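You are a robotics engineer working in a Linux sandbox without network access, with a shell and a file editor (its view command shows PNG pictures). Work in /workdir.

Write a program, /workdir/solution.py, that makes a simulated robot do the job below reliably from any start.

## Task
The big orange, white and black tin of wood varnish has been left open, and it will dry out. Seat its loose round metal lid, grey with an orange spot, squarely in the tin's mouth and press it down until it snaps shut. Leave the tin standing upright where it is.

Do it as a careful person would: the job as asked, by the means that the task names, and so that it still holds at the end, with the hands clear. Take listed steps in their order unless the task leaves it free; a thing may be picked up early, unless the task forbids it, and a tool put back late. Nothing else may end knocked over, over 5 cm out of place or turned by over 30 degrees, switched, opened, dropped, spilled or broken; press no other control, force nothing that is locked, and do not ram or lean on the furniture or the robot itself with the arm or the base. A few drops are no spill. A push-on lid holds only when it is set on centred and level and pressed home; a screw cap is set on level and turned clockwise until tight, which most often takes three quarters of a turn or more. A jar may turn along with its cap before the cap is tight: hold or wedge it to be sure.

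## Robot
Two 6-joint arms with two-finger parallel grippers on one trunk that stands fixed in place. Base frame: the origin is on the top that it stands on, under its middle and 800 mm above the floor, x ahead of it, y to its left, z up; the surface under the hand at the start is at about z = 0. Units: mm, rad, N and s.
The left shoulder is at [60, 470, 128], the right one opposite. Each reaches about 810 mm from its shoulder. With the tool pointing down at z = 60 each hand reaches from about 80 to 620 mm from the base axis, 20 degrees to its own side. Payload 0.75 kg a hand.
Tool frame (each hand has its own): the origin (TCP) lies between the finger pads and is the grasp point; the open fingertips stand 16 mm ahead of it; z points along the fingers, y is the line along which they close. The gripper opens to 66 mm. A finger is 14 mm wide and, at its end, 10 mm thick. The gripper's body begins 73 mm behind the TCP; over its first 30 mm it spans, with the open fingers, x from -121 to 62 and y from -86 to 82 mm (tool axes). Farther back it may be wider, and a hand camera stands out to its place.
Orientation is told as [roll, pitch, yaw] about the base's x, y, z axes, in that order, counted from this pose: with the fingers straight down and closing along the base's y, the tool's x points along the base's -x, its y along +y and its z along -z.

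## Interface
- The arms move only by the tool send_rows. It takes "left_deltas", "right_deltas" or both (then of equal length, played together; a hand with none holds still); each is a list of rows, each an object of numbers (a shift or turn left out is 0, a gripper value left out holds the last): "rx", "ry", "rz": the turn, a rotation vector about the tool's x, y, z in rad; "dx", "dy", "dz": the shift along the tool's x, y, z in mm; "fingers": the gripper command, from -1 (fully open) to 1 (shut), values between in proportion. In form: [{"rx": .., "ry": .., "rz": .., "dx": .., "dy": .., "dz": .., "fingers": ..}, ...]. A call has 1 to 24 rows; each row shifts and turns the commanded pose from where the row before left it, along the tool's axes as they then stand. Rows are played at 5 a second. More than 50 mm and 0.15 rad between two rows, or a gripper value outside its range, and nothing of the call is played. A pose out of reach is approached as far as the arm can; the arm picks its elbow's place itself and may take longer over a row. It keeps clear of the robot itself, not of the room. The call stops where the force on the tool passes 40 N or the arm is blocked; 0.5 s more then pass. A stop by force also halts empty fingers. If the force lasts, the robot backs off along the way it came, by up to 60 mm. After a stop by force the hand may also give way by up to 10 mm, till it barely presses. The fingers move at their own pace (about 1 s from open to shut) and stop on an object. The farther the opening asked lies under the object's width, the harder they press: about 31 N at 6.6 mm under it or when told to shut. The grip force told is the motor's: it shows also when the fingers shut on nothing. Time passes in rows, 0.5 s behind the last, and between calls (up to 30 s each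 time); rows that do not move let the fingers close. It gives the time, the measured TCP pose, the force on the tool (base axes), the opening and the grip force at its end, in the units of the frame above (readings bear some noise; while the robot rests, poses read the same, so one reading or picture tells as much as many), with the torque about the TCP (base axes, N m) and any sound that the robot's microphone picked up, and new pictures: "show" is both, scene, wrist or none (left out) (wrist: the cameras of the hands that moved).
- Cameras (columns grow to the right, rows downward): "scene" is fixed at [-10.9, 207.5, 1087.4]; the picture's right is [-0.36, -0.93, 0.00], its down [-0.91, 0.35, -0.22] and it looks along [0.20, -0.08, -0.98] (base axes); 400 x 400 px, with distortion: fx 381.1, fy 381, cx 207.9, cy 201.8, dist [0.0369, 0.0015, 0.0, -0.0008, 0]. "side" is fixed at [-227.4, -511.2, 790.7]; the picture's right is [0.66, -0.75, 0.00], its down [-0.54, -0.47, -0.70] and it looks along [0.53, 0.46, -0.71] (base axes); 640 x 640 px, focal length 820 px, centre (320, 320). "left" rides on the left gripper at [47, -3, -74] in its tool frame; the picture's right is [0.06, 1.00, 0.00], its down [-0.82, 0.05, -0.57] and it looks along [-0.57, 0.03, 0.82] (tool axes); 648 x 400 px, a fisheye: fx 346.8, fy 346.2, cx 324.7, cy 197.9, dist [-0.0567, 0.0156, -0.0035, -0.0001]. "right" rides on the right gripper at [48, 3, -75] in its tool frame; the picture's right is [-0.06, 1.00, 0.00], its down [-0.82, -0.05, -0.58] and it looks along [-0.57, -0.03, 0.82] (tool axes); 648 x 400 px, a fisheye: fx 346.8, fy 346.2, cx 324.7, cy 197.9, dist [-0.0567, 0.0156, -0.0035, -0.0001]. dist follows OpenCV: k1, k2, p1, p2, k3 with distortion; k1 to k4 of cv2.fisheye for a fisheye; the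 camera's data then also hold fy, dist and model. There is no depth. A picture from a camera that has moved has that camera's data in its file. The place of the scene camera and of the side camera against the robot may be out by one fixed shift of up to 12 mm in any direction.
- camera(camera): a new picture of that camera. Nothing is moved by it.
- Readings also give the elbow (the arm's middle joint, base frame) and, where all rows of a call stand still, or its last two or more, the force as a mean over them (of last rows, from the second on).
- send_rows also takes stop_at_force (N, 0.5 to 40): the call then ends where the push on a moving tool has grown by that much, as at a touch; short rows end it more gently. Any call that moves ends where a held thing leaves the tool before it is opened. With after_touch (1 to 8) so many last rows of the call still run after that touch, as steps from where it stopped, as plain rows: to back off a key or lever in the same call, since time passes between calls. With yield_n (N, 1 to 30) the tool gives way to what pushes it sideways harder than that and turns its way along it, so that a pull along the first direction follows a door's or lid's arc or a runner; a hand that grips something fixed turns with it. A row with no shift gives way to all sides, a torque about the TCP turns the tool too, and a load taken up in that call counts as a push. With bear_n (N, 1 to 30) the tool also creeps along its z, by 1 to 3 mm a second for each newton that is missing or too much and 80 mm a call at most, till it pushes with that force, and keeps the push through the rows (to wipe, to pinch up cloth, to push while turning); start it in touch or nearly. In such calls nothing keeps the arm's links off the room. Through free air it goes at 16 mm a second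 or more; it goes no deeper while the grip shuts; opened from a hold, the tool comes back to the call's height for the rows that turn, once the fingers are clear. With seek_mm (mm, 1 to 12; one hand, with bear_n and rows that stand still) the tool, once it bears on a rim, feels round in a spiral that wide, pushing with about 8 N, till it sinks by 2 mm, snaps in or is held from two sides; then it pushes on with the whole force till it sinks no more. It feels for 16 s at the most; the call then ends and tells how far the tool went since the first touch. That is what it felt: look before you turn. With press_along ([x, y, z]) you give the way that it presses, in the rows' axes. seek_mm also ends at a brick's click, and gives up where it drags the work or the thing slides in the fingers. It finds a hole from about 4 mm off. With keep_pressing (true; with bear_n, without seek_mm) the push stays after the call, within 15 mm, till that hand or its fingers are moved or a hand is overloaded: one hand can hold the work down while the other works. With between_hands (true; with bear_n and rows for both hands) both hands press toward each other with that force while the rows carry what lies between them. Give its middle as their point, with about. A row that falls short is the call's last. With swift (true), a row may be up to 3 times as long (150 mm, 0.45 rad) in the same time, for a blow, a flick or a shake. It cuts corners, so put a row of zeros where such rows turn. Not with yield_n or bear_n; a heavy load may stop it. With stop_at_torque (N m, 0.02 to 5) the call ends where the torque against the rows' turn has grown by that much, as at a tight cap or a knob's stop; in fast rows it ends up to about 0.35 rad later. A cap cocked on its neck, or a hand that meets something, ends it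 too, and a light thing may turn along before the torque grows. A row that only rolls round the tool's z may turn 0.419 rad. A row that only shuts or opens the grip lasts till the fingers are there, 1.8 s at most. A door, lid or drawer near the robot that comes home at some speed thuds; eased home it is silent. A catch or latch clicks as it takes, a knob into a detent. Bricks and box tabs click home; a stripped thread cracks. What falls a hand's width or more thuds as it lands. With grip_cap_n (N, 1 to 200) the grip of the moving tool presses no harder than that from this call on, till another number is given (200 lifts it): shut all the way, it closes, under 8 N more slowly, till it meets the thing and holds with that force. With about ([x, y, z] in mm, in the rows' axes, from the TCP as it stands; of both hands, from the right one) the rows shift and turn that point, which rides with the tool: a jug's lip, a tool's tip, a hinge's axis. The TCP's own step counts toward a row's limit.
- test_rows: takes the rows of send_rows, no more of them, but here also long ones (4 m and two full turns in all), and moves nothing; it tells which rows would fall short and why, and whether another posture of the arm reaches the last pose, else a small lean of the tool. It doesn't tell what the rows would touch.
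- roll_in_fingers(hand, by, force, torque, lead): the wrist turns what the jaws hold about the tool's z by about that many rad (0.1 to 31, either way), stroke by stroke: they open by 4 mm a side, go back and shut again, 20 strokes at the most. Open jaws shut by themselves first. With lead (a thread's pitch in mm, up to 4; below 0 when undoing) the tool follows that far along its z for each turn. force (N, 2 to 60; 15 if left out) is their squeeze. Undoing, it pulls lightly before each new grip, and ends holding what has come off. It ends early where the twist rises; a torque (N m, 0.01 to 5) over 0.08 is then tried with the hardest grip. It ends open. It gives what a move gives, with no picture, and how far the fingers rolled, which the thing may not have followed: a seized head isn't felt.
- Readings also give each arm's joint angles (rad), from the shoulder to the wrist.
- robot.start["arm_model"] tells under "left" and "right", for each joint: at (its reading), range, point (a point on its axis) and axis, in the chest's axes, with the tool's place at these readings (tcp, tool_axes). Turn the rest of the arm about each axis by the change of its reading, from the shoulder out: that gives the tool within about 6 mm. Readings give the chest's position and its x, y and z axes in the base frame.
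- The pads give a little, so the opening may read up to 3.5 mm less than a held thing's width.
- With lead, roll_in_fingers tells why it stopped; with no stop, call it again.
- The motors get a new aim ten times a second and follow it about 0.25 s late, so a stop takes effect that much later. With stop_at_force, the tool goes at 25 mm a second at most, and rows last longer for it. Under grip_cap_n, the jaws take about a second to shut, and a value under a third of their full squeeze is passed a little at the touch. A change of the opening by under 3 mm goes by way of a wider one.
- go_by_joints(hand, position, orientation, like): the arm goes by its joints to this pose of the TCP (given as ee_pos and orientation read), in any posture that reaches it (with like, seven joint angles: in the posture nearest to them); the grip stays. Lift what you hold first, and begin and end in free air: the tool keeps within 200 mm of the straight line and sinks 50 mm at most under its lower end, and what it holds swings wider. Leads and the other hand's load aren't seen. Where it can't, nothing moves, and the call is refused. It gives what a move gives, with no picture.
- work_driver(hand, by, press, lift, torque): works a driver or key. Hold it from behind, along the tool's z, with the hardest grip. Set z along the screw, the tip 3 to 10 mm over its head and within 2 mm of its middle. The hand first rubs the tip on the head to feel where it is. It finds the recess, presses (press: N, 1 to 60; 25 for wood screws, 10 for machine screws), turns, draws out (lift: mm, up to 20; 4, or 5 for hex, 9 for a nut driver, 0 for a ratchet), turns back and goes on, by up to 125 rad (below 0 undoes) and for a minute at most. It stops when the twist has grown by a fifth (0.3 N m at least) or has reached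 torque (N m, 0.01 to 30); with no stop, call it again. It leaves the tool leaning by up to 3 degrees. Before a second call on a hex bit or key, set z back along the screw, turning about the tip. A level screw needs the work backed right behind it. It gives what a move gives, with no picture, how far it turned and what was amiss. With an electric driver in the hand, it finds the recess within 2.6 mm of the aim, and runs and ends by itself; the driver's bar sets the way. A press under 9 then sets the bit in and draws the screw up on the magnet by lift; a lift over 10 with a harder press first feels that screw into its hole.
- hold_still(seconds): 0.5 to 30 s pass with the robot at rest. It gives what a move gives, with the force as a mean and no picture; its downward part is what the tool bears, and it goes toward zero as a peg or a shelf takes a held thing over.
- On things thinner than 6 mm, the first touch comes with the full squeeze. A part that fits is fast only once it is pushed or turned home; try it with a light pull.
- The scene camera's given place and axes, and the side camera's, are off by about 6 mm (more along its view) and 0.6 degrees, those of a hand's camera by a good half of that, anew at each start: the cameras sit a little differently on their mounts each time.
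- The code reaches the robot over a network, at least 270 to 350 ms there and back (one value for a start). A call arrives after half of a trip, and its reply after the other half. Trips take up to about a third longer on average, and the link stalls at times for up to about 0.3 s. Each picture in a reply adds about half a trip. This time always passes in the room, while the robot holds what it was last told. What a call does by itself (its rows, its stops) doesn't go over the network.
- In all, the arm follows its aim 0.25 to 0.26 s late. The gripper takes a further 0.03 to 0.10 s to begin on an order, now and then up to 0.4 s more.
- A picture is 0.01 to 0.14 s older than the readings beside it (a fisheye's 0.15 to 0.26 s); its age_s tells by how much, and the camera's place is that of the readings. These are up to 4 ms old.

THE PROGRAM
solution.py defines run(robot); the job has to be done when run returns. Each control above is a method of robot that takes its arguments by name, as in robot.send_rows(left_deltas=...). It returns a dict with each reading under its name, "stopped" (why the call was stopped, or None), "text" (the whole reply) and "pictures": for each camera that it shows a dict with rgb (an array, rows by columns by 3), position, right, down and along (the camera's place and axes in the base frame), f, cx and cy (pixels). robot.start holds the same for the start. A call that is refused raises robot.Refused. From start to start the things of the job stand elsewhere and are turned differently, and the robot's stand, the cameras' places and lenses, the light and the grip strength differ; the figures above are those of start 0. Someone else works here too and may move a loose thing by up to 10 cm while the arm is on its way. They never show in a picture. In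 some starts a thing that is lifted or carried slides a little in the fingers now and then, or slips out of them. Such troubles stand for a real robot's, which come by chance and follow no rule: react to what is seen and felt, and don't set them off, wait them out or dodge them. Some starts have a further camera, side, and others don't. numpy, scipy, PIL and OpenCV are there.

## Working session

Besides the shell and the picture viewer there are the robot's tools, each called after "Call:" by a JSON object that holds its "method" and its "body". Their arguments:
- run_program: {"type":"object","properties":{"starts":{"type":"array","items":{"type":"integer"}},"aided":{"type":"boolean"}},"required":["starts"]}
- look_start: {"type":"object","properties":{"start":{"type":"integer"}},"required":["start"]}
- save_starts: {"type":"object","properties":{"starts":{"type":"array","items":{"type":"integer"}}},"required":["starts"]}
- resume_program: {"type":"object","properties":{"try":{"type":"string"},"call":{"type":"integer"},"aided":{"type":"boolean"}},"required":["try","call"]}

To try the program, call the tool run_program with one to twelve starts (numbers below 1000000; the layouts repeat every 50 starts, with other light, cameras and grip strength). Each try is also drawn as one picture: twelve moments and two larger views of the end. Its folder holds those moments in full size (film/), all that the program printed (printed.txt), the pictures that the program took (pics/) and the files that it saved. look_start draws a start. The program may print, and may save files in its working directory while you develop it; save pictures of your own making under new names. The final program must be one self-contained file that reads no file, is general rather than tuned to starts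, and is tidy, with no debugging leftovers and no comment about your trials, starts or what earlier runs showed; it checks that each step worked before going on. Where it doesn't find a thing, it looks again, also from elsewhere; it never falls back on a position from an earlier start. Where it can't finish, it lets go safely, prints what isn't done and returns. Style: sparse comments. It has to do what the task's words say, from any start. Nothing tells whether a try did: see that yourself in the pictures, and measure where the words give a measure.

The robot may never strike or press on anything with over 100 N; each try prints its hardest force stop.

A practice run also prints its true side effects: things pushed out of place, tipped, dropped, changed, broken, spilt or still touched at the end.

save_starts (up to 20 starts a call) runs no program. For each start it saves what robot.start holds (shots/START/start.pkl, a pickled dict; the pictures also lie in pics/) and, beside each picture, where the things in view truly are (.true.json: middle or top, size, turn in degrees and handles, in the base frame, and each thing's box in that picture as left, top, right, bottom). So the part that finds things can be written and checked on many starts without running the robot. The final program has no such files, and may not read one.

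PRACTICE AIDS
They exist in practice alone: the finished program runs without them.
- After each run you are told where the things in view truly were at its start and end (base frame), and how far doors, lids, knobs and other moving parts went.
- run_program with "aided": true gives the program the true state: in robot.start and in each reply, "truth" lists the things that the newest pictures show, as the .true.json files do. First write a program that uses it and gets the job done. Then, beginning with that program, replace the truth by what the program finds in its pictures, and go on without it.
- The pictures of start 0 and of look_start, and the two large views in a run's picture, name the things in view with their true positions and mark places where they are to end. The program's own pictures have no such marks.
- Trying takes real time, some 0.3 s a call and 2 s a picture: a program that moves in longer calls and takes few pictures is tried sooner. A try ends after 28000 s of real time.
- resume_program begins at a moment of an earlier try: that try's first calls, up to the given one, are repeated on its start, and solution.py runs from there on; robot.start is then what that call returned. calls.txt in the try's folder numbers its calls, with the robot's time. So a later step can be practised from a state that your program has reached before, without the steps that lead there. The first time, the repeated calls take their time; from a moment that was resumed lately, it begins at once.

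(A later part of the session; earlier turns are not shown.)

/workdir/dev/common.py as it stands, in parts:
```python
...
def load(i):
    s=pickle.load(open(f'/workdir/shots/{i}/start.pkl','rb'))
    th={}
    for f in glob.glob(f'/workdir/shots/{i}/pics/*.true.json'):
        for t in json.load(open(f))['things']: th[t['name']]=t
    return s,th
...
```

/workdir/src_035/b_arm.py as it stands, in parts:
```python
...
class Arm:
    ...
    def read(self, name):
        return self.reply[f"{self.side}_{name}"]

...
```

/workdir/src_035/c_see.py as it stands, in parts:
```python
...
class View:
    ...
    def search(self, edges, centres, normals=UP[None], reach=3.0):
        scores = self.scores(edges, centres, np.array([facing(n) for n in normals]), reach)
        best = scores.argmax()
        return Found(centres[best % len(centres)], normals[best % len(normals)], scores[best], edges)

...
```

Call:
{"method": "run_program", "body": {"starts": [506,508,522,544,549,556,558,572], "aided": true}}

```text
start 506: the program ran to its end; ended at 233 s after 85 calls; force stops 0; side effects: none; picture: runs/040_start506/film.png
truly, at the start (base frame, mm): wood varnish tin middle [158.0, -78.0, 59.0], turned 62.0 degrees; model table middle [310.0, 375.0, 51.0], turned 172.0 degrees; small wooden chair middle [627.0, -481.0, 165.0], turned 174.0 degrees; model stool middle [480.0, 340.0, 38.0], turned -168.0 degrees; plywood offcut middle [410.0, 545.0, 5.0], turned -145.0 degrees; paint mixing cup middle [260.0, 485.0, 23.0], turned 180.0 degrees; plywood offcut middle [385.0, 600.0, 5.0], turned 160.0 degrees; turntable plate middle [623.0, -491.0, 72.0], turned to 0.0 degrees (shut 0.0, open 90.0); beeswax block middle [275.0, 590.0, 11.0],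 turned -85.0 degrees; battery charger middle [520.0, 600.0, 14.0], turned -90.0 degrees; blue art brush middle [430.0, 255.0, 5.0], turned -3.0 degrees; rinsing glass middle [265.0, 255.0, 46.0], turned 180.0 degrees; sanding block middle [425.0, 710.0, 15.0], turned -176.0 degrees; charging lead middle [603.0, 360.0, 2.0]; sponge middle [275.0, 705.0, 16.0]; red art brush middle [425.0, 215.0, 5.0], turned 3.0 degrees
truly, at the end (base frame, mm): wood varnish tin middle [156.0, -83.0, 59.0], turned 56.0 degrees; lid middle [156.0, -83.0, 119.0], turned 177.0 degrees; model table middle [310.0, 375.0, 51.0], turned 172.0 degrees; paint mixing cup middle [260.0, 485.0, 23.0], turned 180.0 degrees; beeswax block middle [275.0, 590.0, 11.0], turned -85.0 degrees; model stool middle [480.0, 340.0, 38.0], turned -168.0 degrees; plywood offcut middle [410.0, 545.0, 5.0], turned -145.0 degrees; rinsing glass middle [265.0, 255.0, 46.0], turned 180.0 degrees; plywood offcut middle [385.0, 600.0, 5.0], turned 160.0 degrees; lid of the green paint middle [270.0, 145.0, 45.0], turned 180.0 degrees; pot of green paint middle [270.0, 145.0, 24.0], turned 180.0 degrees; sponge middle [275.0, 705.0, 16.0]; blue art brush middle [430.0, 255.0, 5.0], turned -3.0 degrees; battery charger middle [520.0, 600.0, 14.0], turned -90.0 degrees; lid of the blue paint middle [350.0, 145.0, 45.0], turned 180.0 degrees; red art brush middle [425.0, 215.0, 5.0], turned 3.0 degrees
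truly, parts that move: turntable plate turns from 0 (shut) to 90 (open) degrees: 0 at the start, 0 to 0 on the way, 0 at the end; teach arm fore link turns from 0 (shut) to 100 (open) degrees: 0 at the start, 0 to 0 on the way, 0 at the end; teach arm upper link turns from 0 (shut) to 60 (open) degrees: -0 at the start, -0 to -0 on the way, -0 at the end; teach arm hand turns from 0 (shut) to 110 (open) degrees: 0 at the start, 0 to 0 on the way, 0 at the end
V+ 49.4>-0.7,-1.2 d3 | X+ 1.2>-3.6,0.1 d24 | V+ 3.6>-0.5,0.1 d3 | X- -0.5>-0.9,-0.6 d28 | S+ 1.1>-0.0,-0.3 d4 | X+ 0.1>-3.3,-1.5 d24 | V+ 3.6>-1.3,0.2 d3
X press  (array([-1., -1.]), 117.0) > snap (array([0., 0.]), 118.0)
pres

start 508: the program ran to its end; ended at 228 s after 86 calls; force stops 0; side effects: none; picture: runs/040_start508/film.png
truly, at the start (base frame, mm): wood varnish tin middle [179.0, -58.0, 59.0], turned -129.0 degrees; lid middle [200.0, -105.0, 119.0], turned 180.0 degrees; lid of the green paint middle [270.0, 145.0, 45.0], turned 180.0 degrees; lid of the blue paint middle [350.0, 145.0, 45.0], turned 180.0 degrees; pot of green paint middle [270.0, 145.0, 24.0], turned 180.0 degrees; pot of blue paint middle [350.0, 145.0, 24.0], turned 180.0 degrees; lid of the red paint middle [430.0, 145.0, 45.0], turned 180.0 degrees; grey elbow wire middle [555.0, -56.0, 146.0]; pot of red paint middle [430.0, 145.0, 24.0], turned 180.0 degrees; red elbow wire middle [557.0, -52.0, 147.0]; small wooden chair middle [627.0, -481.0, 165.0], turned 174.0 degrees; green elbow wire middle [557.0, -51.0, 142.0]; teach arm upper link middle [563.0, -42.0, 127.0], turned to -0.0 degrees (shut 0.0, open 60.0); teach arm fore link middle [554.0, -68.0, 90.0], turned to 0.0 degrees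 (shut 0.0, open 100.0); stirring stick middle [480.0, 95.0, 2.0], turned -4.0 degrees; rinsing glass middle [265.0, 255.0, 46.0], turned 180.0 degrees
truly, at the end (base frame, mm): wood varnish tin middle [180.0, -64.0, 59.0], turned -133.0 degrees; lid middle [180.0, -64.0, 119.0], turned 177.0 degrees; model table middle [310.0, 375.0, 51.0], turned 172.0 degrees; paint mixing cup middle [260.0, 485.0, 23.0], turned 180.0 degrees; lid of the green paint middle [270.0, 145.0, 45.0], turned 180.0 degrees; model stool middle [480.0, 340.0, 38.0], turned -168.0 degrees; rinsing glass middle [265.0, 255.0, 46.0], turned 180.0 degrees; pot of green paint middle [270.0, 145.0, 24.0], turned 180.0 degrees; lid of the blue paint middle [350.0, 145.0, 45.0], turned 180.0 degrees; pot of blue paint middle [350.0, 145.0, 24.0], turned 180.0 degrees; blue art brush middle [430.0, 255.0, 5.0], turned -3.0 degrees; red art brush middle [425.0, 215.0, 5.0], turned 3.0 degrees; sanding block middle [425.0, 710.0, 15.0], turned -176.0 degrees; lid of the red paint middle [430.0, 145.0, 45.0], turned 180.0 degrees; red elbow wire middle [557.0, -52.0, 147.0]; green elbow wire middle [557.0, -51.0, 142.0]
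truly, parts that move: teach arm upper link turns from 0 (shut) to 60 (open) degrees: -0 at the start, -0 to -0 on the way, -0 at the end; teach arm fore link turns from 0 (shut) to 100 (open) degrees: 0 at the start, 0 to 0 on the way, 0 at the end; turntable plate turns from 0 (shut) to 90 (open) degrees: 0 at the start, 0 to 0 on the way, 0 at the end; teach arm hand turns from 0 (shut) to 110 (open) degrees: 0 at the start, 0 to 0 on the way, 0 at the end; teach arm swivel turns from 0 (shut) to -45 (open) degrees: -0 at the start, -0 to -0 on the way, -0 at the end
S+ 50.9>-0.7,-0.1 d6 | X+ 0.6>-4.1,-0.7 d26 | V- 4.2>-0.7,0.1 d3 | X- -0.7>-6.7,5.0 d23 | S+ 8.4>-0.2,-0.4 d6 | X+ -0.4>-5.7,-0.5 d24 | S+ 5.7>-0.8,0.3 d10
X press  (array([-2.,  1.]), 117.0) > snap (array([0., 0.]), 118.0)
pres

start 522: the program ran to its end; ended at 212 s after 81 calls; force stops 0; side effects: none; picture: runs/040_start522/film.png
truly, at the start (base frame, mm): wood varnish tin middle [178.0, -172.0, 59.0], turned -93.0 degrees; plywood offcut middle [410.0, 495.0, 5.0], turned -145.0 degrees; model table middle [310.0, 325.0, 51.0], turned 172.0 degrees; plywood offcut middle [385.0, 550.0, 5.0], turned 160.0 degrees; paint mixing cup middle [260.0, 435.0, 23.0], turned -180.0 degrees; beeswax block middle [275.0, 540.0, 11.0], turned -85.0 degrees; battery charger middle [520.0, 550.0, 14.0], turned -90.0 degrees; model stool middle [480.0, 290.0, 38.0], turned -168.0 degrees; sanding block middle [425.0, 660.0, 15.0], turned -176.0 degrees; sponge middle [275.0, 655.0, 16.0]; battery charger cord middle [574.0, 642.0, 11.0]; battery charger plug middle [628.0, 665.0, 78.0], turned -90.0 degrees; charging lead middle [602.0, 310.0, 2.0]; blue art brush middle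 [430.0, 205.0, 5.0], turned -3.0 degrees; lid middle [200.0, -155.0, 119.0], turned 180.0 degrees; rinsing glass middle [265.0, 205.0, 46.0], turned 180.0 degrees
truly, at the end (base frame, mm): wood varnish tin middle [167.0, -156.0, 59.0], turned -94.0 degrees; lid middle [167.0, -156.0, 119.0], turned 176.0 degrees; model table middle [310.0, 325.0, 51.0], turned 172.0 degrees; paint mixing cup middle [260.0, 435.0, 23.0], turned -180.0 degrees; beeswax block middle [275.0, 540.0, 11.0], turned -85.0 degrees; plywood offcut middle [410.0, 495.0, 5.0], turned -145.0 degrees; plywood offcut middle [385.0, 550.0, 5.0], turned 160.0 degrees; model stool middle [480.0, 290.0, 38.0], turned -168.0 degrees; lid of the green paint middle [270.0, 95.0, 45.0], turned 180.0 degrees; sponge middle [275.0, 655.0, 16.0]; pot of green paint middle [270.0, 95.0, 24.0], turned 180.0 degrees; rinsing glass middle [265.0, 205.0, 46.0], turned 180.0 degrees; lid of the blue paint middle [350.0, 95.0, 45.0], turned 180.0 degrees; battery charger middle [520.0, 550.0, 14.0], turned -90.0 degrees; sanding block middle [425.0, 660.0, 15.0], turned -176.0 degrees; red elbow wire middle [557.0, -102.0, 147.0]
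truly, parts that move: turntable plate turns from 0 (shut) to 90 (open) degrees: 0 at the start, 0 to 0 on the way, 0 at the end; teach arm upper link turns from 0 (shut) to 60 (open) degrees: -0 at the start, -0 to -0 on the way, -0 at the end; teach arm fore link turns from 0 (shut) to 100 (open) degrees: 0 at the start, 0 to 0 on the way, 0 at the end; teach arm hand turns from 0 (shut) to 110 (open) degrees: 0 at the start, 0 to 0 on the way, 0 at the end; teach arm swivel turns from 0 (shut) to -45 (open) degrees: -0 at the start, -0 to -0 on the way, -0 at the end
V- 28.3>-0.0,0.5 d0 | X+ 0.5>-4.5,4.8 d25 | V+ 6.6>-0.1,-0.3 d2 | X+ -0.3>-0.5,-0.7 d24 | S+ 0.9>-0.3,-1.1 d4 | X+ -0.7>-0.5,-0.6 d23 | S+ 0.8>-0.5,-1.1 d4
X press  (array([0., 2.]), 117.0) > snap (array([0., 0.]), 118.0)
pres

start 544: the program ran to its end; ended at 199 s after 80 calls; force stops 0; side effects: none; picture: runs/040_start544/film.png
truly, at the start (base frame, mm): wood varnish tin middle [198.0, -147.0, 59.0], turned -131.0 degrees; model table middle [310.0, 325.0, 51.0], turned 172.0 degrees; plywood offcut middle [410.0, 495.0, 5.0], turned -145.0 degrees; plywood offcut middle [385.0, 550.0, 5.0], turned 160.0 degrees; paint mixing cup middle [260.0, 435.0, 23.0], turned 180.0 degrees; model stool middle [480.0, 290.0, 38.0], turned -168.0 degrees; beeswax block middle [275.0, 540.0, 11.0], turned -85.0 degrees; battery charger middle [520.0, 550.0, 14.0], turned -90.0 degrees; sanding block middle [425.0, 660.0, 15.0], turned -176.0 degrees; small wooden chair middle [627.0, -531.0, 165.0], turned 174.0 degrees; sponge middle [275.0, 655.0, 16.0]; battery charger plug middle [628.0, 665.0, 78.0], turned -90.0 degrees; lid middle [200.0, -155.0, 119.0], turned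 180.0 degrees; turntable plate middle [623.0, -541.0, 72.0], turned to 0.0 degrees (shut 0.0, open 90.0); charging lead middle [603.0, 310.0, 2.0]; rinsing glass middle [265.0, 205.0, 46.0], turned 180.0 degrees
truly, at the end (base frame, mm): wood varnish tin middle [191.0, -146.0, 59.0], turned -121.0 degrees; lid middle [191.0, -146.0, 119.0], turned -170.0 degrees; model table middle [310.0, 325.0, 51.0], turned 172.0 degrees; paint mixing cup middle [260.0, 435.0, 23.0], turned 180.0 degrees; beeswax block middle [275.0, 540.0, 11.0], turned -85.0 degrees; plywood offcut middle [410.0, 495.0, 5.0], turned -145.0 degrees; plywood offcut middle [385.0, 550.0, 5.0], turned 160.0 degrees; model stool middle [480.0, 290.0, 38.0], turned -168.0 degrees; lid of the green paint middle [270.0, 95.0, 45.0], turned 180.0 degrees; sponge middle [275.0, 655.0, 16.0]; pot of green paint middle [270.0, 95.0, 24.0], turned 180.0 degrees; rinsing glass middle [265.0, 205.0, 46.0], turned 180.0 degrees; lid of the blue paint middle [350.0, 95.0, 45.0], turned 180.0 degrees; battery charger middle [520.0, 550.0, 14.0], turned -90.0 degrees; sanding block middle [425.0, 660.0, 15.0], turned -176.0 degrees; grey elbow wire middle [555.0, -106.0, 146.0]
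truly, parts that move: turntable plate turns from 0 (shut) to 90 (open) degrees: 0 at the start, 0 to 0 on the way, 0 at the end; teach arm fore link turns from 0 (shut) to 100 (open) degrees: 0 at the start, 0 to 0 on the way, 0 at the end; teach arm upper link turns from 0 (shut) to 60 (open) degrees: -0 at the start, -0 to -0 on the way, -0 at the end; teach arm hand turns from 0 (shut) to 110 (open) degrees: 0 at the start, 0 to 0 on the way, 0 at the end; teach arm swivel turns from 0 (shut) to -45 (open) degrees: -0 at the start, -0 to -0 on the way, -0 at the end
S+ 8.0>-0.1,-0.2 d6 | X+ 0.2>-5.4,-0.7 d25 | V- 5.4>-1.1,0.4 d4 | X- -0.8>-0.4,-0.0 d27 | S+ 0.4>-0.4,-0.0 d4 | X+ -0.4>-3.9,0.4 d23 | S- 4.0>-1.9,0.1 d6
X press  (array([-2.,  0.]), 117.0) > snap (array([0., 0.]), 118.0)
pres

start 549: the program ran to its end; ended at 231 s after 86 calls; force stops 0; side effects: none; picture: runs/040_start549/film.png
truly, at the start (base frame, mm): wood varnish tin middle [159.0, -73.0, 59.0], turned -170.0 degrees; lid middle [200.0, -55.0, 119.0], turned 180.0 degrees; lid of the green paint middle [270.0, 195.0, 45.0], turned 180.0 degrees; lid of the blue paint middle [350.0, 195.0, 45.0], turned 180.0 degrees; red elbow wire middle [557.0, -2.0, 147.0]; pot of green paint middle [270.0, 195.0, 24.0], turned 180.0 degrees; teach arm upper link middle [563.0, 8.0, 127.0], turned to -0.0 degrees (shut 0.0, open 60.0); pot of blue paint middle [350.0, 195.0, 24.0], turned 180.0 degrees; teach arm fore link middle [554.0, -18.0, 90.0], turned to 0.0 degrees (shut 0.0, open 100.0); small wooden chair middle [627.0, -431.0, 165.0], turned 174.0 degrees; lid of the red paint middle [430.0, 195.0, 45.0], turned 180.0 degrees; pot of red paint middle [430.0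, 195.0, 24.0], turned 180.0 degrees; teach arm hand middle [549.0, -1.0, 38.0], turned to 0.0 degrees (shut 0.0, open 110.0); stirring stick middle [480.0, 145.0, 2.0], turned -4.0 degrees; teach arm swivel middle [587.0, 33.0, 85.0], turned to -0.0 degrees (shut 0.0, open -45.0); turntable plate middle [623.0, -441.0, 72.0], turned to 0.0 degrees (shut 0.0, open 90.0)
truly, at the end (base frame, mm): wood varnish tin middle [159.0, -80.0, 59.0], turned -159.0 degrees; lid middle [159.0, -80.0, 119.0], turned -171.0 degrees; model table middle [310.0, 425.0, 51.0], turned 172.0 degrees; paint mixing cup middle [260.0, 535.0, 23.0], turned 180.0 degrees; model stool middle [480.0, 390.0, 38.0], turned -168.0 degrees; rinsing glass middle [265.0, 305.0, 46.0], turned 180.0 degrees; plywood offcut middle [410.0, 595.0, 5.0], turned -145.0 degrees; beeswax block middle [275.0, 640.0, 11.0], turned -85.0 degrees; blue art brush middle [430.0, 305.0, 5.0], turned -3.0 degrees; lid of the green paint middle [270.0, 195.0, 45.0], turned 180.0 degrees; lid of the blue paint middle [350.0, 195.0, 45.0], turned 180.0 degrees; plywood offcut middle [385.0, 650.0, 5.0], turned 160.0 degrees; red art brush middle [425.0, 265.0, 5.0], turned 3.0 degrees; lid of the red paint middle [430.0, 195.0, 45.0], turned 180.0 degrees; pot of green paint middle [270.0, 195.0, 24.0], turned 180.0 degrees; pot of blue paint middle [350.0, 195.0, 24.0], turned 180.0 degrees
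truly, parts that move: teach arm upper link turns from 0 (shut) to 60 (open) degrees: -0 at the start, -0 to -0 on the way, -0 at the end; teach arm fore link turns from 0 (shut) to 100 (open) degrees: 0 at the start, 0 to 0 on the way, 0 at the end; teach arm hand turns from 0 (shut) to 110 (open) degrees: 0 at the start, 0 to 0 on the way, 0 at the end; teach arm swivel turns from 0 (shut) to -45 (open) degrees: -0 at the start, -0 to -0 on the way, -0 at the end; turntable plate turns from 0 (shut) to 90 (open) degrees: 0 at the start, 0 to 0 on the way, 0 at the end
S+ 44.4>-1.6,0.3 d7 | X+ 1.6>-4.7,-0.6 d24 | V+ 4.7>-0.9,-0.1 d4 | X+ -0.9>-8.4,1.3 d26 | S+ 7.0>-1.4,0.6 d6 | X+ -1.5>-4.5,0.9 d24 | V- 4.6>-0.5,-0.1 d3
X press  (array([-1.,  0.]), 117.0) > snap (array([0., 0.]), 118.0)
pres

start 556: the program ran to its end; ended at 231 s after 87 calls; force stops 0; side effects: none; picture: runs/040_start556/film.png
truly, at the start (base frame, mm): wood varnish tin middle [158.0, -78.0, 59.0], turned 62.0 degrees; lid middle [200.0, -105.0, 119.0], turned 180.0 degrees; lid of the green paint middle [270.0, 145.0, 45.0], turned 180.0 degrees; lid of the blue paint middle [350.0, 145.0, 45.0], turned 180.0 degrees; pot of green paint middle [270.0, 145.0, 24.0], turned 180.0 degrees; pot of blue paint middle [350.0, 145.0, 24.0], turned 180.0 degrees; lid of the red paint middle [430.0, 145.0, 45.0], turned 180.0 degrees; pot of red paint middle [430.0, 145.0, 24.0], turned 180.0 degrees; teach arm upper link middle [563.0, -42.0, 127.0], turned to -0.0 degrees (shut 0.0, open 60.0); teach arm fore link middle [554.0, -68.0, 90.0], turned to 0.0 degrees (shut 0.0, open 100.0); stirring stick middle [480.0, 95.0, 2.0], turned -4.0 degrees; rinsing glass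 middle [265.0, 255.0, 46.0], turned 180.0 degrees; teach arm hand middle [549.0, -51.0, 38.0], turned to 0.0 degrees (shut 0.0, open 110.0); teach arm swivel middle [587.0, -17.0, 85.0], turned to -0.0 degrees (shut 0.0, open -45.0); red art brush middle [425.0, 215.0, 5.0], turned 3.0 degrees; blue art brush middle [430.0, 255.0, 5.0], turned -3.0 degrees
truly, at the end (base frame, mm): wood varnish tin middle [156.0, -82.0, 59.0], turned 61.0 degrees; lid middle [156.0, -82.0, 119.0], turned -177.0 degrees; model table middle [310.0, 375.0, 51.0], turned 172.0 degrees; paint mixing cup middle [260.0, 485.0, 23.0], turned 180.0 degrees; model stool middle [480.0, 340.0, 38.0], turned -168.0 degrees; beeswax block middle [275.0, 590.0, 11.0], turned -85.0 degrees; rinsing glass middle [265.0, 255.0, 46.0], turned 180.0 degrees; plywood offcut middle [385.0, 600.0, 5.0], turned 160.0 degrees; lid of the green paint middle [270.0, 145.0, 45.0], turned 180.0 degrees; pot of green paint middle [270.0, 145.0, 24.0], turned 180.0 degrees; lid of the blue paint middle [350.0, 145.0, 45.0], turned 180.0 degrees; sponge middle [275.0, 705.0, 16.0]; blue art brush middle [430.0, 255.0, 5.0], turned -3.0 degrees; battery charger middle [520.0, 600.0, 14.0], turned -90.0 degrees; pot of blue paint middle [350.0, 145.0, 24.0], turned 180.0 degrees; sanding block middle [425.0, 710.0, 15.0], turned -176.0 degrees
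truly, parts that move: teach arm upper link turns from 0 (shut) to 60 (open) degrees: -0 at the start, -0 to -0 on the way, -0 at the end; teach arm fore link turns from 0 (shut) to 100 (open) degrees: 0 at the start, 0 to 0 on the way, 0 at the end; teach arm hand turns from 0 (shut) to 110 (open) degrees: 0 at the start, 0 to 0 on the way, 0 at the end; teach arm swivel turns from 0 (shut) to -45 (open) degrees: -0 at the start, -0 to -0 on the way, -0 at the end; turntable plate turns from 0 (shut) to 90 (open) degrees: 0 at the start, 0 to 0 on the way, 0 at the end
S+ 49.5>-1.0,-0.5 d7 | X+ 1.1>-2.6,0.0 d24 | V+ 2.6>0.0,-0.1 d3 | X+ 0.0>-1.9,-0.2 d26 | V+ 1.9>0.5,-1.2 d2 | X+ 1.1>-3.0,-0.7 d25 | S- 3.1>-0.6,0.0 d7
X press  (array([-3.,  0.]), 117.0) > snap (array([0., 0.]), 118.0)
pres

start 558: the program ran to its end; ended at 234 s after 86 calls; force stops 0; side effects: none; picture: runs/040_start558/film.png
truly, at the start (base frame, mm): wood varnish tin middle [179.0, -58.0, 59.0], turned -129.0 degrees; lid of the blue paint middle [350.0, 145.0, 45.0], turned 180.0 degrees; lid of the green paint middle [270.0, 145.0, 45.0], turned 180.0 degrees; lid of the red paint middle [430.0, 145.0, 45.0], turned 180.0 degrees; pot of blue paint middle [350.0, 145.0, 24.0], turned 180.0 degrees; lid middle [200.0, -105.0, 119.0], turned 180.0 degrees; pot of green paint middle [270.0, 145.0, 24.0], turned 180.0 degrees; small wooden chair middle [627.0, -481.0, 165.0], turned 174.0 degrees; pot of red paint middle [430.0, 145.0, 24.0], turned 180.0 degrees; red elbow wire middle [557.0, -52.0, 147.0]; green elbow wire middle [557.0, -51.0, 142.0]; teach arm upper link middle [563.0, -42.0, 127.0], turned to -0.0 degrees (shut 0.0, open 60.0); stirring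 stick middle [480.0, 95.0, 2.0], turned -4.0 degrees; teach arm fore link middle [554.0, -68.0, 90.0], turned to 0.0 degrees (shut 0.0, open 100.0); turntable plate middle [623.0, -491.0, 72.0], turned to 0.0 degrees (shut 0.0, open 90.0); teach arm swivel middle [587.0, -17.0, 85.0], turned to -0.0 degrees (shut 0.0, open -45.0)
truly, at the end (base frame, mm): wood varnish tin middle [185.0, -57.0, 59.0], turned -122.0 degrees; lid middle [185.0, -57.0, 119.0], turned -172.0 degrees; model table middle [310.0, 375.0, 51.0], turned 172.0 degrees; paint mixing cup middle [260.0, 485.0, 23.0], turned 180.0 degrees; lid of the green paint middle [270.0, 145.0, 45.0], turned 180.0 degrees; model stool middle [480.0, 340.0, 38.0], turned -168.0 degrees; plywood offcut middle [410.0, 545.0, 5.0], turned -145.0 degrees; pot of green paint middle [270.0, 145.0, 24.0], turned 180.0 degrees; rinsing glass middle [265.0, 255.0, 46.0], turned 180.0 degrees; plywood offcut middle [385.0, 600.0, 5.0], turned 160.0 degrees; lid of the blue paint middle [350.0, 145.0, 45.0], turned 180.0 degrees; pot of blue paint middle [350.0, 145.0, 24.0], turned 180.0 degrees; blue art brush middle [430.0, 255.0, 5.0], turned -3.0 degrees; battery charger middle [520.0, 600.0, 14.0], turned -90.0 degrees; lid of the red paint middle [430.0, 145.0, 45.0], turned 180.0 degrees; red art brush middle [425.0, 215.0, 5.0], turned 3.0 degrees
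truly, parts that move: teach arm upper link turns from 0 (shut) to 60 (open) degrees: -0 at the start, -0 to -0 on the way, -0 at the end; teach arm fore link turns from 0 (shut) to 100 (open) degrees: 0 at the start, 0 to 0 on the way, 0 at the end; turntable plate turns from 0 (shut) to 90 (open) degrees: 0 at the start, 0 to 0 on the way, 0 at the end; teach arm swivel turns from 0 (shut) to -45 (open) degrees: -0 at the start, -0 to -0 on the way, -0 at the end; teach arm hand turns from 0 (shut) to 110 (open) degrees: 0 at the start, 0 to 0 on the way, 0 at the end
S+ 51.3>-0.5,-0.2 d7 | X+ 0.5>-3.7,-1.2 d26 | V- 3.9>-0.4,-0.0 d4 | X+ -0.4>-1.0,-0.9 d26 | S+ 1.3>-1.0,-1.8 d7 | X+ 0.4>-2.9,-2.0 d26 | S+ 3.6>-0.9,0.2 d8
X press  (array([-2.,  1.]), 117.0) > snap (array([0., 0.]), 118.0)
pres

start 572: the program ran to its end; ended at 207 s after 81 calls; force stops 0; side effects: none; picture: runs/040_start572/film.png
truly, at the start (base frame, mm): wood varnish tin middle [178.0, -172.0, 59.0], turned -93.0 degrees; lid of the green paint middle [270.0, 95.0, 45.0], turned 180.0 degrees; lid of the blue paint middle [350.0, 95.0, 45.0], turned 180.0 degrees; lid middle [200.0, -155.0, 119.0], turned 180.0 degrees; pot of green paint middle [270.0, 95.0, 24.0], turned 180.0 degrees; pot of blue paint middle [350.0, 95.0, 24.0], turned 180.0 degrees; lid of the red paint middle [430.0, 95.0, 45.0], turned 180.0 degrees; pot of red paint middle [430.0, 95.0, 24.0], turned 180.0 degrees; rinsing glass middle [265.0, 205.0, 46.0], turned 180.0 degrees; stirring stick middle [480.0, 45.0, 2.0], turned -4.0 degrees; red elbow wire middle [557.0, -102.0, 147.0]; green elbow wire middle [557.0, -101.0, 142.0]; teach arm upper link middle [563.0, -92.0, 127.0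], turned to -0.0 degrees (shut 0.0, open 60.0); red art brush middle [425.0, 165.0, 5.0], turned 3.0 degrees; teach arm fore link middle [554.0, -118.0, 90.0], turned to 0.0 degrees (shut 0.0, open 100.0); teach arm hand middle [549.0, -101.0, 38.0], turned to 0.0 degrees (shut 0.0, open 110.0)
truly, at the end (base frame, mm): wood varnish tin middle [176.0, -180.0, 59.0], turned -83.0 degrees; lid middle [176.0, -180.0, 119.0], turned -171.0 degrees; model table middle [310.0, 325.0, 51.0], turned 172.0 degrees; paint mixing cup middle [260.0, 435.0, 23.0], turned 180.0 degrees; beeswax block middle [275.0, 540.0, 11.0], turned -85.0 degrees; plywood offcut middle [410.0, 495.0, 5.0], turned -145.0 degrees; plywood offcut middle [385.0, 550.0, 5.0], turned 160.0 degrees; model stool middle [480.0, 290.0, 38.0], turned -168.0 degrees; sponge middle [275.0, 655.0, 16.0]; rinsing glass middle [265.0, 205.0, 46.0], turned 180.0 degrees; battery charger middle [520.0, 550.0, 14.0], turned -90.0 degrees; sanding block middle [425.0, 660.0, 15.0], turned -176.0 degrees; lid of the green paint middle [270.0, 95.0, 45.0], turned 180.0 degrees; pot of green paint middle [270.0, 95.0, 24.0], turned 180.0 degrees; lid of the blue paint middle [350.0, 95.0, 45.0], turned 180.0 degrees; red elbow wire middle [557.0, -102.0, 147.0]
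truly, parts that move: teach arm upper link turns from 0 (shut) to 60 (open) degrees: -0 at the start, -0 to -0 on the way, -0 at the end; teach arm fore link turns from 0 (shut) to 100 (open) degrees: 0 at the start, 0 to 0 on the way, 0 at the end; teach arm hand turns from 0 (shut) to 110 (open) degrees: 0 at the start, 0 to 0 on the way, 0 at the end; turntable plate turns from 0 (shut) to 90 (open) degrees: 0 at the start, 0 to 0 on the way, 0 at the end; teach arm swivel turns from 0 (shut) to -45 (open) degrees: -0 at the start, -0 to -0 on the way, -0 at the end
V- 28.4>0.6,0.9 d0 | X+ 0.1>-5.0,0.6 d22 | S- 5.1>-1.2,-0.1 d4 | X+ -1.1>-0.9,-0.8 d23 | S+ 1.2>-0.6,-1.3 d4 | X+ 1.0>-4.2,-0.1 d24 | S- 4.2>0.1,-0.1 d6
X press  (array([-2.,  1.]), 117.0) > snap (array([0., 0.]), 118.0)
pres
```

```bash
cd /workdir; cd dev; cat > q6.py <<'E'
import pickle,glob,sys,re,numpy as np
np.set_printoptions(precision=1,suppress=True,linewidth=200)
R={}
for d in sorted(glob.glob('../runs/040*')):
    log,tags=pickle.load(open(d+'/log.pkl','rb'))
    kinds=[w.strip()[0] for w in open(d+'/printed.txt').read().splitlines()[0].split('|')]
    sv=[l for l in open(d+'/stages.txt').read().splitlines() if l.startswith('survey')][1:]
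    lc=[t for t in tags if t[0]=='look_close']
    for k,l,t in zip(kinds,sv,lc):
        m=re.search(r'F \[\s*(\S+)\s+(\S+)\s+120.*\| \[\s*(\S+)\s+(\S+)',l)
        v=np.array([float(m[1]),float(m[2])]); tr=np.array([float(m[3]),float(m[4])])
        P=np.array([log[i]['right_ee_pos'] for i in range(t[2]+1,t[2]+8) if 'right_ee_pos' in log[i]])
        j=np.argmin(P[:,2]>P[:,2].min()+8)
        u=-(P[j+1]-P[j])[:2]; u/=np.linalg.norm(u); w=np.array([-u[1],u[0]])
        R.setdefault(k,[]).append([v@u,tr@u,v@w,tr@w,*(tr-v),np.linalg.norm(tr)])
for k,X in R.items():
    X=np.array(X); print(k,len(X),'mean',X.mean(0),'sd',X.std(0))
print(np.array(R['V']))
E
python3 q6.py
```

```text
V 13 mean [-0.4 -0.1 -0.1 -0.1  0.3  0.2  0.8] sd [0.5 0.5 0.6 1.1 0.4 0.6 0.9]
X 24 mean [-3.3 -4.6 -0.   0.3 -0.6  0.1  4.8] sd [2.1 0.9 1.8 1.7 1.6 1.1 1.1]
S 19 mean [-0.7 -1.5 -0.3 -0.5 -0.4  0.5  1.9] sd [0.5 0.9 0.6 1.1 1.  0.7 0.9]
[[-0.6 -0.3 -1.2 -1.4  0.2 -0.3  1.4]
 [-0.5  0.   0.1  0.   0.5 -0.1  0. ]
 [-1.3 -1.3  0.2 -0.5  0.3 -0.6  1.4]
 [-0.7  0.   0.1  0.   0.6 -0.3  0. ]
 [-0.1  0.6  0.4  0.8  0.3  0.7  1. ]
 [-0.1  0.  -0.4  0.   0.4  0.   0. ]
 [-1.1 -0.4  0.4  0.9  0.8  0.2  1. ]
 [-0.9  0.  -0.1  0.   0.9  0.2  0. ]
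 [-0.5 -1.  -0.1 -0.2 -0.5  0.   1. ]
 [ 0.  -0.  -0.1  1.   0.   1.1  1. ]
 [ 0.5  0.5 -1.3 -3.1 -0.3  1.8  3.2]
 [-0.4  0.  -0.1  0.   0.4  0.   0. ]
 [ 0.6  0.6  1.   0.8  0.1 -0.1  1. ]]
```

```bash
cd /workdir; cat src/c_see.py src/d_find.py
```

```text
WARM, DARK, EITHER, ANY = range(4)  # an edge's inner side is more orange, darker, one of these, or just differs
Edges = namedtuple("Edges", "at along across kind")
Found = namedtuple("Found", "centre normal score edges")


def ring(radius, height, kind, angles=np.arange(48) * np.pi / 24, rise=0.0):
    out = np.stack([np.cos(angles), np.sin(angles), 0 * angles], 1)
    across = out * np.cos(rise) + UP * np.sin(rise)
    return Edges(out * radius + UP * height, np.cross(UP, out), across, np.full(len(out), kind))


def joined(parts):
    return Edges(*(np.concatenate(field) for field in zip(*parts)))


def tin_edges(eye, covered=False):
    """The edges that the tin shows to an eye, both counted from the middle of its mouth."""
    toward, away = bearing(eye), np.hypot(eye[0], eye[1])
    half = np.arccos(min(1, TIN_R / away))
    parts = [ring(MOUTH_R, 0, EITHER if covered else WARM),
             ring(RIM_R, 0, ANY, toward + np.linspace(half, 2 * np.pi - half, 72 if covered else 32))]
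    if away - TIN_R > 0.2 * eye[2]:
        near = toward + np.linspace(-half, half, 24) * 0.85
        parts += [ring(BODY_R, BAND_Z, WARM, near, np.pi / 2), ring(FOOT_R, 1 - TIN_H, ANY, near[::2], -np.pi / 4)]
        for height in np.linspace(-12, 12 - TIN_H, 8):
            sides = ring(BODY_R, height, ANY, toward + np.array([-half, half]))
            parts.append(sides._replace(along=np.array([UP, UP])))
    return joined(parts)


def finger_edges(width):
    parts, s = [], np.linspace(0.2, 0.8, 8)[:, None]
    for side in (-1, 1):
        corners = np.array([[10.0, 4.2, 11.8], [8.7, 0, TIP_Z], [-1.6, 0, TIP_Z], [-2.9, 0, 5.0]])
        corners = (corners + [0, width / 2, 0]) * [1, side, 1]
        outward = np.array([[0, 1.0, 1], [0, -1, 0], [0, -1, 0]]) * [1, side, 1]
        for a, b, out in zip(corners, corners[1:], outward):
            parts.append(Edges(a + (b - a) * s, unit(b - a) + 0 * s, unit(out) + 0 * s, np.full(len(s), DARK)))
    return joined(parts)


SPOT = ring(SPOT_R, 0, WARM)
LID_FACE = joined([ring(EDGE_R, 0, ANY), SPOT])
LID_BACK = ring(EDGE_R - 0.4, -2, DARK)
LEANING_BACK = ring(EDGE_R, -2, ANY)  # upright, it mirrors the room
TIN_TOP = joined([ring(MOUTH_R, 0, WARM), ring(RIM_R, 0, ANY)])


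def sample(image, uv):
    spots = uv.reshape(-1, 2).astype(np.float32)
    spots = np.pad(spots, ((0, -len(spots) % 1024), (0, 0))).reshape(-1, 1024, 2)
    values = cv2.remap(image, spots, None, cv2.INTER_LINEAR, borderMode=cv2.BORDER_REPLICATE)
    return values.ravel()[:uv.size // 2].reshape(uv.shape[:-1])


class View:
    """A picture with its camera, and the parts of it that nothing covers."""

    def __init__(self, picture, shift=0.0, spin=np.eye(3)):
        self.eye = spin @ picture["position"] + shift
        self.axes = spin @ np.array([picture["right"], picture["down"], picture["along"]]).T
        self.focal = np.array([picture["f"], picture.get("fy", picture["f"])])
        self.middle = np.array([picture["cx"], picture["cy"]])
        self.dist = np.array(picture.get("dist", [0] * 5), float)
        self.fisheye = picture.get("model") == "fisheye"
        rgb = cv2.GaussianBlur(picture["rgb"].astype(np.float32), (0, 0), 0.7)
        self.light = np.log(rgb.mean(2) + 15) / 0.25
        self.warm = (rgb[..., 0] - rgb[..., 2]) / 30
        self.open = np.pad(np.ones_like(self.warm)[2:-2, 2:-2], 2)

    def project(self, points):
        x, y, z = np.moveaxis((points - self.eye) @ self.axes, -1, 0)
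        k = self.dist
        if self.fisheye:
            r = np.hypot(x, y) + 1e-9
            t = np.minimum(np.arctan2(r, z), 1.4)
            gain = t * np.polyval([k[3], k[2], k[1], k[0], 1], t * t) / r
            u, v = x * gain, y * gain
        else:
            x, y = x / z, y / z
            r = x * x + y * y
            gain = np.polyval([k[4], k[1], k[0], 1], r)
            u = x * gain + 2 * k[2] * x * y + k[3] * (r + 2 * x * x)
            v = y * gain + 2 * k[3] * x * y + k[2] * (r + 2 * y * y)
        return np.stack([u, v], -1) * self.focal + self.middle

    def shows(self, points):
        return sample(self.open, self.project(points)) > 0.5

    def without(self, points, margin=2):
        view = copy.copy(self)
        view.open = self.open.copy()
        hull = cv2.convexHull(self.project(points).round().astype(np.int32))
        cv2.fillConvexPoly(view.open, hull, 0)
        cv2.polylines(view.open, [hull], True, 0, 2 * margin)
        return view

    def contrast(self, kind, inner, outer):
        warm = sample(self.warm, inner) - sample(self.warm, outer)
        light = sample(self.light, outer) - sample(self.light, inner)
        return np.choose(kind, [warm, light, np.maximum(warm, light / 2), np.abs(light)])

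    def scores(self, edges, centres, axes, reach):
        """How well the edges show, from 0 to 1, at each of many poses."""
        at = centres[:, None] + edges.at @ np.swapaxes(axes, -1, -2)
        reach = max(reach, 1.3 * np.linalg.norm(centres.mean(0) - self.eye) / self.focal[0])
        across = reach * edges.across @ np.swapaxes(axes, -1, -2)
        inner, outer = self.project(at - across), self.project(at + across)
        seen = sample(self.open, (inner + outer) / 2) > 0.5
        votes = np.clip(self.contrast(edges.kind, inner, outer), -1, 1)
        votes = np.where(edges.kind == ANY, 1.5 * votes - 0.5, votes)
        return (votes * seen).sum(1) / np.maximum(seen.sum(1) + 4, 0.5 * len(edges.at))

    def search(self, edges, centres, normals=UP[None], reach=3.0):
        scores = self.scores(edges, centres, np.array([facing(n) for n in normals]), reach)
        best = scores.argmax()
        return Found(centres[best % len(centres)], normals[best % len(normals)], scores[best], edges)

    def rate(self, edges, found, reach=2.0):
        return self.search(edges, found.centre[None], found.normal[None], reach).score

    def fit(self, edges, guess, lean=0.02, lift=20.0, reaches=(4, 3, 2, 1.5, 1.5)):
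        """Refines a place and a normal; lean and lift tell how far off the normal and the height may be."""
        base, x = facing(guess.normal), np.r_[guess.centre, 0, 0]
        units = np.array([1, 1, 1, 0.01, 0.01])
        prior = 1 / np.array([20, 20, lift, lean, lean])

        def pixels(x, offset=0.0):
            return self.project(x[:3] + (edges.at + offset) @ (base @ turn([x[3], x[4], 0])).T)

        for reach in reaches:
            uv = pixels(x)
            along = pixels(x, edges.along) - uv
            normal = along[:, ::-1] * [1, -1] / np.linalg.norm(along, axis=1, keepdims=True)
            normal *= np.sign(((pixels(x, edges.across) - uv) * normal).sum(1))[:, None]
            width = max(1.5, reach * self.focal[0] / np.linalg.norm(x[:3] - self.eye))
            steps = np.arange(-width, width, 0.25)
            line = uv[:, None] + normal[:, None] * steps[:, None]
            strength = self.contrast(edges.kind[:, None], line - normal[:, None], line + normal[:, None])
            best = (strength * np.exp(-0.5 * (steps / width) ** 2)).argmax(1)
            target = line[np.arange(len(uv)), best]
            trust = np.clip(strength[np.arange(len(uv)), best] * 2 - 0.3, 0, 1) * (sample(self.open, target) > 0.5)
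            trust *= np.where(edges.kind == WARM, 4, 1)
            slopes = np.stack([((pixels(x + d) - uv) * normal).sum(1) for d in np.diag(units)], 1) / units
            step = np.zeros(5)
            for _ in range(6):
                miss = steps[best] - slopes @ step
                weighted = slopes.T * trust / (1 + (miss / max(0.5, width / 4)) ** 2)
                step = np.linalg.solve(weighted @ slopes + np.diag(prior ** 2),
                                       weighted @ steps[best] - prior ** 2 * (x - np.r_[guess.centre, 0, 0]))
            x = x + step
        found = Found(x[:3], (base @ turn([x[3], x[4], 0]))[:, 2], 0.0, edges)
        return found._replace(score=self.rate(edges, found))


def grid(middle, half, step, heights=(0,)):
    side = np.arange(-(half // step), half // step + 1) * step
    points = np.stack(np.meshgrid(side, side, heights), -1).reshape(-1, 3)
    return middle + points[np.hypot(points[:, 0], points[:, 1]) <= half]


def outline(found, radius):
    return found.centre + ring(radius, 0, ANY).at @ facing(found.normal).T


def tin_hull(top):
    return np.vstack([top + ring(RIM_R, height, ANY).at for height in (0, -TIN_H / 2, -TIN_H)])


def levels(lift):
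    return np.arange(-(lift // 12), lift // 12 + 1) * 12


def locate(view, edges, near, reach, lift):
    """The best place for a level thing within reach of a point, and within lift of its height."""
    places = grid(near, reach, 5, levels(lift))
    uv = view.project(places)
    inside = (np.abs(uv - view.middle) < view.middle + 20).all(1)
    places = places[inside & (np.hypot(places[:, 0], places[:, 1]) > POST_R + 20)]
    if not len(places):
        return Found(near, UP, 0.0, edges)
    rough = view.search(edges, places, reach=4)
    return view.search(edges, grid(rough.centre, 6, 2, np.array([-1, -0.5, 0, 0.5, 1]) * min(lift, 8)), reach=2)


def has_spot(view, lid):
    spot, face = (sample(view.warm, view.project(outline(lid, radius))) for radius in (9, 30))
    return view.rate(SPOT, lid) > 0.55 and np.percentile(spot, 30) > np.percentile(face, 75) + 0.5


def is_lid(view, lid, expected=False):
    if lid.edges is LID_FACE:
        return lid.score > 0.5 and has_spot(view, lid)
    inside = np.vstack([outline(lid, radius) for radius in (12, 25, 38)])
    inside = inside[view.shows(inside)]
    if len(inside) < 80 or has_spot(view, lid):
        return False
    even = is_leaning(lid) or np.ptp(np.percentile(sample(view.light, view.project(inside)), (5, 95))) < 1.4
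    return lid.score > (0.45 if expected else 0.55 if even else 0.7)  # the tin's shadow swallows part of its edge


def find_level(view, edges, near, reach, lift, lean, expected=False):
    """A level lid with a given side up."""
    lid = view.fit(edges, locate(view, edges, near, reach, lift), lean, lift / 4)
    if not is_lid(view, lid, expected):
        return None
    if edges is LID_FACE and is_on_tin(lid):  # there its edge is easily taken for the tin's
        return view.fit(SPOT, lid._replace(normal=UP), lean, lift / 4)._replace(edges=edges)
    return lid


def fit_under(view, lid, lean):
    """Guesses at the tin under a lid. Little of it shows, so its best few places are all tried."""
    view, under = view.without(outline(lid, EDGE_R + 0.5), 1), lid.centre - UP * FACE_Z
    places = grid(under, TIN_R + 8, 2.5)
    scores = view.scores(tin_edges(view.eye - under, True), places, np.eye(3), 2)
    for _ in range(3):
        place = places[scores.argmax()]
        scores[np.linalg.norm(places - place, axis=1) < 8] = -np.inf
        edges = tin_edges(view.eye - place, True)
        yield view.fit(edges, lid._replace(centre=place), lean / 2, 0.75, (2.5, 2, 1.5, 1.5))


def fit_open(view, near, reach, lift, lean):
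    """Guesses at the open tin. The varnish below its mouth has much the same outline, so each height is tried."""
    edges = TIN_TOP if unit(view.eye - near)[2] > 0.6 else tin_edges(view.eye - near)
    for level in levels(lift):
        rough = view.fit(edges, locate(view, edges, near + UP * level, reach, min(lift, 6)), lean, min(lift / 2, 6))
        yield view.fit(tin_edges(view.eye - rough.centre), rough, lean, lift / 4)


def find_tin(view, near, reach, lift, lean, covered=True):
    """The middle of the tin's mouth, and the lid if it lies on the tin."""
    lid = find_level(view, LID_FACE, near + UP * FACE_Z, reach + TIN_R, lift, lean) if covered else None
    guesses = fit_under(view, lid, lean) if lid else fit_open(view, near, reach, lift, lean)
    tin = max(guesses, key=lambda found: found.score)
    return (tin if tin.score > 0.5 else None), lid


def find_leaning(view, top, edges):
    around, tilt = (a.ravel() for a in np.meshgrid(np.radians(np.arange(0, 360, 3)), np.radians(np.arange(48, 91, 3))))
    out = np.stack([np.cos(around), np.sin(around), 0 * around], 1)
    normals = out * np.sin(tilt)[:, None] + UP * np.cos(tilt)[:, None]
    slopes = UP * np.sin(tilt)[:, None] - out * np.cos(tilt)[:, None]
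    centres = top - UP * TIN_H + out * (TIN_R + 2 * LID_R * np.cos(tilt))[:, None] + slopes * LID_R + normals * FACE_Z
    sight = view.eye - centres
    shown = (sight * normals).sum(1) > 0.3 * np.linalg.norm(sight, axis=1)
    shown &= (sight * out).sum(1) > 0
    if not shown.any():
        return None
    return refit_leaning(view, view.search(edges, centres[shown], normals[shown]))


def refit_leaning(view, lid, expected=False):
    near = view.search(lid.edges, grid(lid.centre, 8, 2, (-4, -2, 0, 2, 4)), lid.normal[None], 2)
    lid = view.fit(lid.edges, near, 0.05, 2.0)
    return lid if is_lid(view, lid, expected) else None


def find_again(view, lid):
    if is_leaning(lid):
        return refit_leaning(view, lid, True)
    return find_level(view, lid.edges, lid.centre, 20, 8, 0.02, True)


def find_lying(view, top, reach, lift, lean):
    """The lid flat on the table, either way up."""
    beside, near = view.without(tin_hull(top), 1), flat(top) + UP * FACE_Z
    return (find_level(beside, LID_FACE, near, reach, lift, lean)
            or find_level(beside, LID_BACK, near, reach, lift, lean))


def is_leaning(lid):
    return lid.normal[2] < 0.8


def is_on_tin(lid):
    return lid.centre[2] > 0.8 * TIN_H


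class Table:
    """Tells bare table from the things on it, by a picture from above."""

    def __init__(self, view, top, lid, margin=1):
        for known in [tin_hull(top), flat(top) + ring(95, 0, ANY).at] + ([outline(lid, LID_R)] if lid else []):
            view = view.without(known, 3)
        tint = view.warm * 30 / np.exp(view.light / 4)
        around = view.project(grid(flat(top), 220, 10))
        around = around[sample(view.open, around) > 0.5]
        light = sample(view.light, around)
        usual = np.percentile(light, 60)
        odd = (tint > np.median(sample(tint, around)[light >= usual]) + 0.13) | (view.light < usual - 3.6)
        odd = odd * cv2.erode(view.open, np.ones((margin, margin)))
        odd = cv2.morphologyEx(odd.astype(np.uint8), cv2.MORPH_OPEN, np.ones((2, 2), np.uint8))
        self.view, self.gap = view, cv2.distanceTransform(1 - odd, cv2.DIST_L2, 3)

    def room(self, points):
        """How far the nearest of some points is from anything else on the table, or from its near edge."""
        if not len(points):
            return np.inf
        below = points * [1, 1, 0]
        scale = np.linalg.norm(below - self.view.eye, axis=1) / self.view.focal[0]
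        return min((sample(self.gap, self.view.project(below)) * scale).min(), below[:, 0].min() + 50)
```

```bash
cd /workdir/dev; cat cv1.py cv2_.py lib.py ed.py
```

```text
from lib import *
import pickle
out=[]
for r in sorted(sum([glob.glob('../runs/%s*'%a) for a in ('027','028','029','030','031','033','034')],[])):
    r=r.split('/')[-1]
    try: log,tags=runlog(r)
    except Exception: continue
    for k,t in enumerate(tags):
        if t[0] not in('survey','prepare'): continue
        st=t[3] if t[0]=='survey' else tags[min(k+1,len(tags)-1)][3]
        if st[2] is None: continue
        for i in range(t[1],t[2]+1):
            for S in('left','right'):
                if S not in (log[i].get('pictures') or {}): continue
                th={x['name']:x for x in log[i].get('truth') or []}
                L=th.get('lid') or truth(log,'lid',i); T=th.get('wood varnish tin') or truth(log,'wood varnish tin',i)
                if not th.get('lid') or not T or abs(L['centre'][2]-119)>1: continue
                H=Hand(Rb(log[0]),S); H.offset,H.mount=st[0],st[1]; v=H.view(log[i])
                for a in('light','warm','open'): setattr(v,a,getattr(v,a).astype(np.float16))
                out.append((r,i,t[0],v,st[2],np.subtract(L['centre'],T['centre'])[:2]))
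pickle.dump([(a,b,c,d.__dict__,e,f) for a,b,c,d,e,f in out],open('/tmp/cov.pkl','wb')); print(len(out))
from lib import *
import pickle,lib
def cases():
    for r,i,st,d,top,off in pickle.load(open('/tmp/cov.pkl','rb')):
        v=View.__new__(View); v.__dict__.update(d)
        for a in('light','warm','open'): setattr(v,a,getattr(v,a).astype(np.float32))
        yield r,i,st,v,top,off
def report(res,name):
    for over in(1,0):
        X=[x for x in res if x[2]==over]; e=np.array([x[4] for x in X]); s=np.array([x[5] for x in X]); ok=np.isfinite(e)
        print(name,'over' if over else 'obl',len(X),'none',(~ok).sum(),'err',np.percentile(e[ok],[50,90,98]).round(1),'n>2.5',(e[ok]>2.5).sum(),'score',np.round(np.percentile(s[ok],[0,2,10,50])*100))
        print('   ',['%s:%d off%.0f e%.0f s%.2f'%(x[0][:3]+x[0][9:],x[1],x[3],x[4],x[5]) for x in X if not x[4]<(2.5 if over else 4)][:12])
def test(fn,name):
    res=[]
    for r,i,st,v,top,off in cases():
        tin,lid=fn(v,top,110,12,0.04)
        if not lid: continue
        e=np.linalg.norm((lid.centre-tin.centre)[:2]-off) if tin else np.nan
        res.append((r,i,int(unit(v.eye-top)[2]>0.93),np.linalg.norm(off),e,tin.score if tin else 0))
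    report(res,name)
if __name__=='__main__': t=time.time(); test(find_tin,'base'); print(time.time()-t)
from common import *
import time
for f in sorted(glob.glob('../src/[a-z]_*.py')): exec(open(f).read())
np.set_printoptions(precision=1, suppress=True, linewidth=200)
STARTS=(1,4,6,13,16,19,24,25,44,49)
class Rb:
    def __init__(s,start): s.start=start
def draw(im,v,e,f,col,k=1):
    P=f.centre+e.at@facing(f.normal).T
    for u,ok in zip(v.project(P),v.shows(P)):
        if ok: cv2.circle(im,tuple(int(round((a+.5)*k-.5)) for a in u),1,col,-1)
def lidnormal(t,tin):
    if t['tilt']<5 or t['tilt']>175: return UP
    u=unit(flat(np.array(t['centre'])-tin)); a=np.radians(t['tilt']); return u*np.sin(a)+UP*np.cos(a)
def replay(r):
    log,tags=runlog(r); return log,tags
def hand_at(log,st):
    H=Hand(Rb(log[0]),'right'); H.offset,H.mount=st[0],st[1]; return H
def pics(log,a=0,b=None):
    return [i for i in range(a,(b or len(log)-1)+1) if 'right' in (log[i].get('pictures') or {})]
def sub(p,a,b,n=1):
    p='/workdir/src/'+p; s=open(p).read(); assert s.count(a)==n,(p,a,s.count(a)); open(p,'w').write(s.replace(a,b))
def between(p,a,b,new):
    p='/workdir/src/'+p; s=open(p).read(); i=s.index(a); j=s.index(b,i) if b else len(s); open(p,'w').write(s[:i]+new+s[j:])
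```

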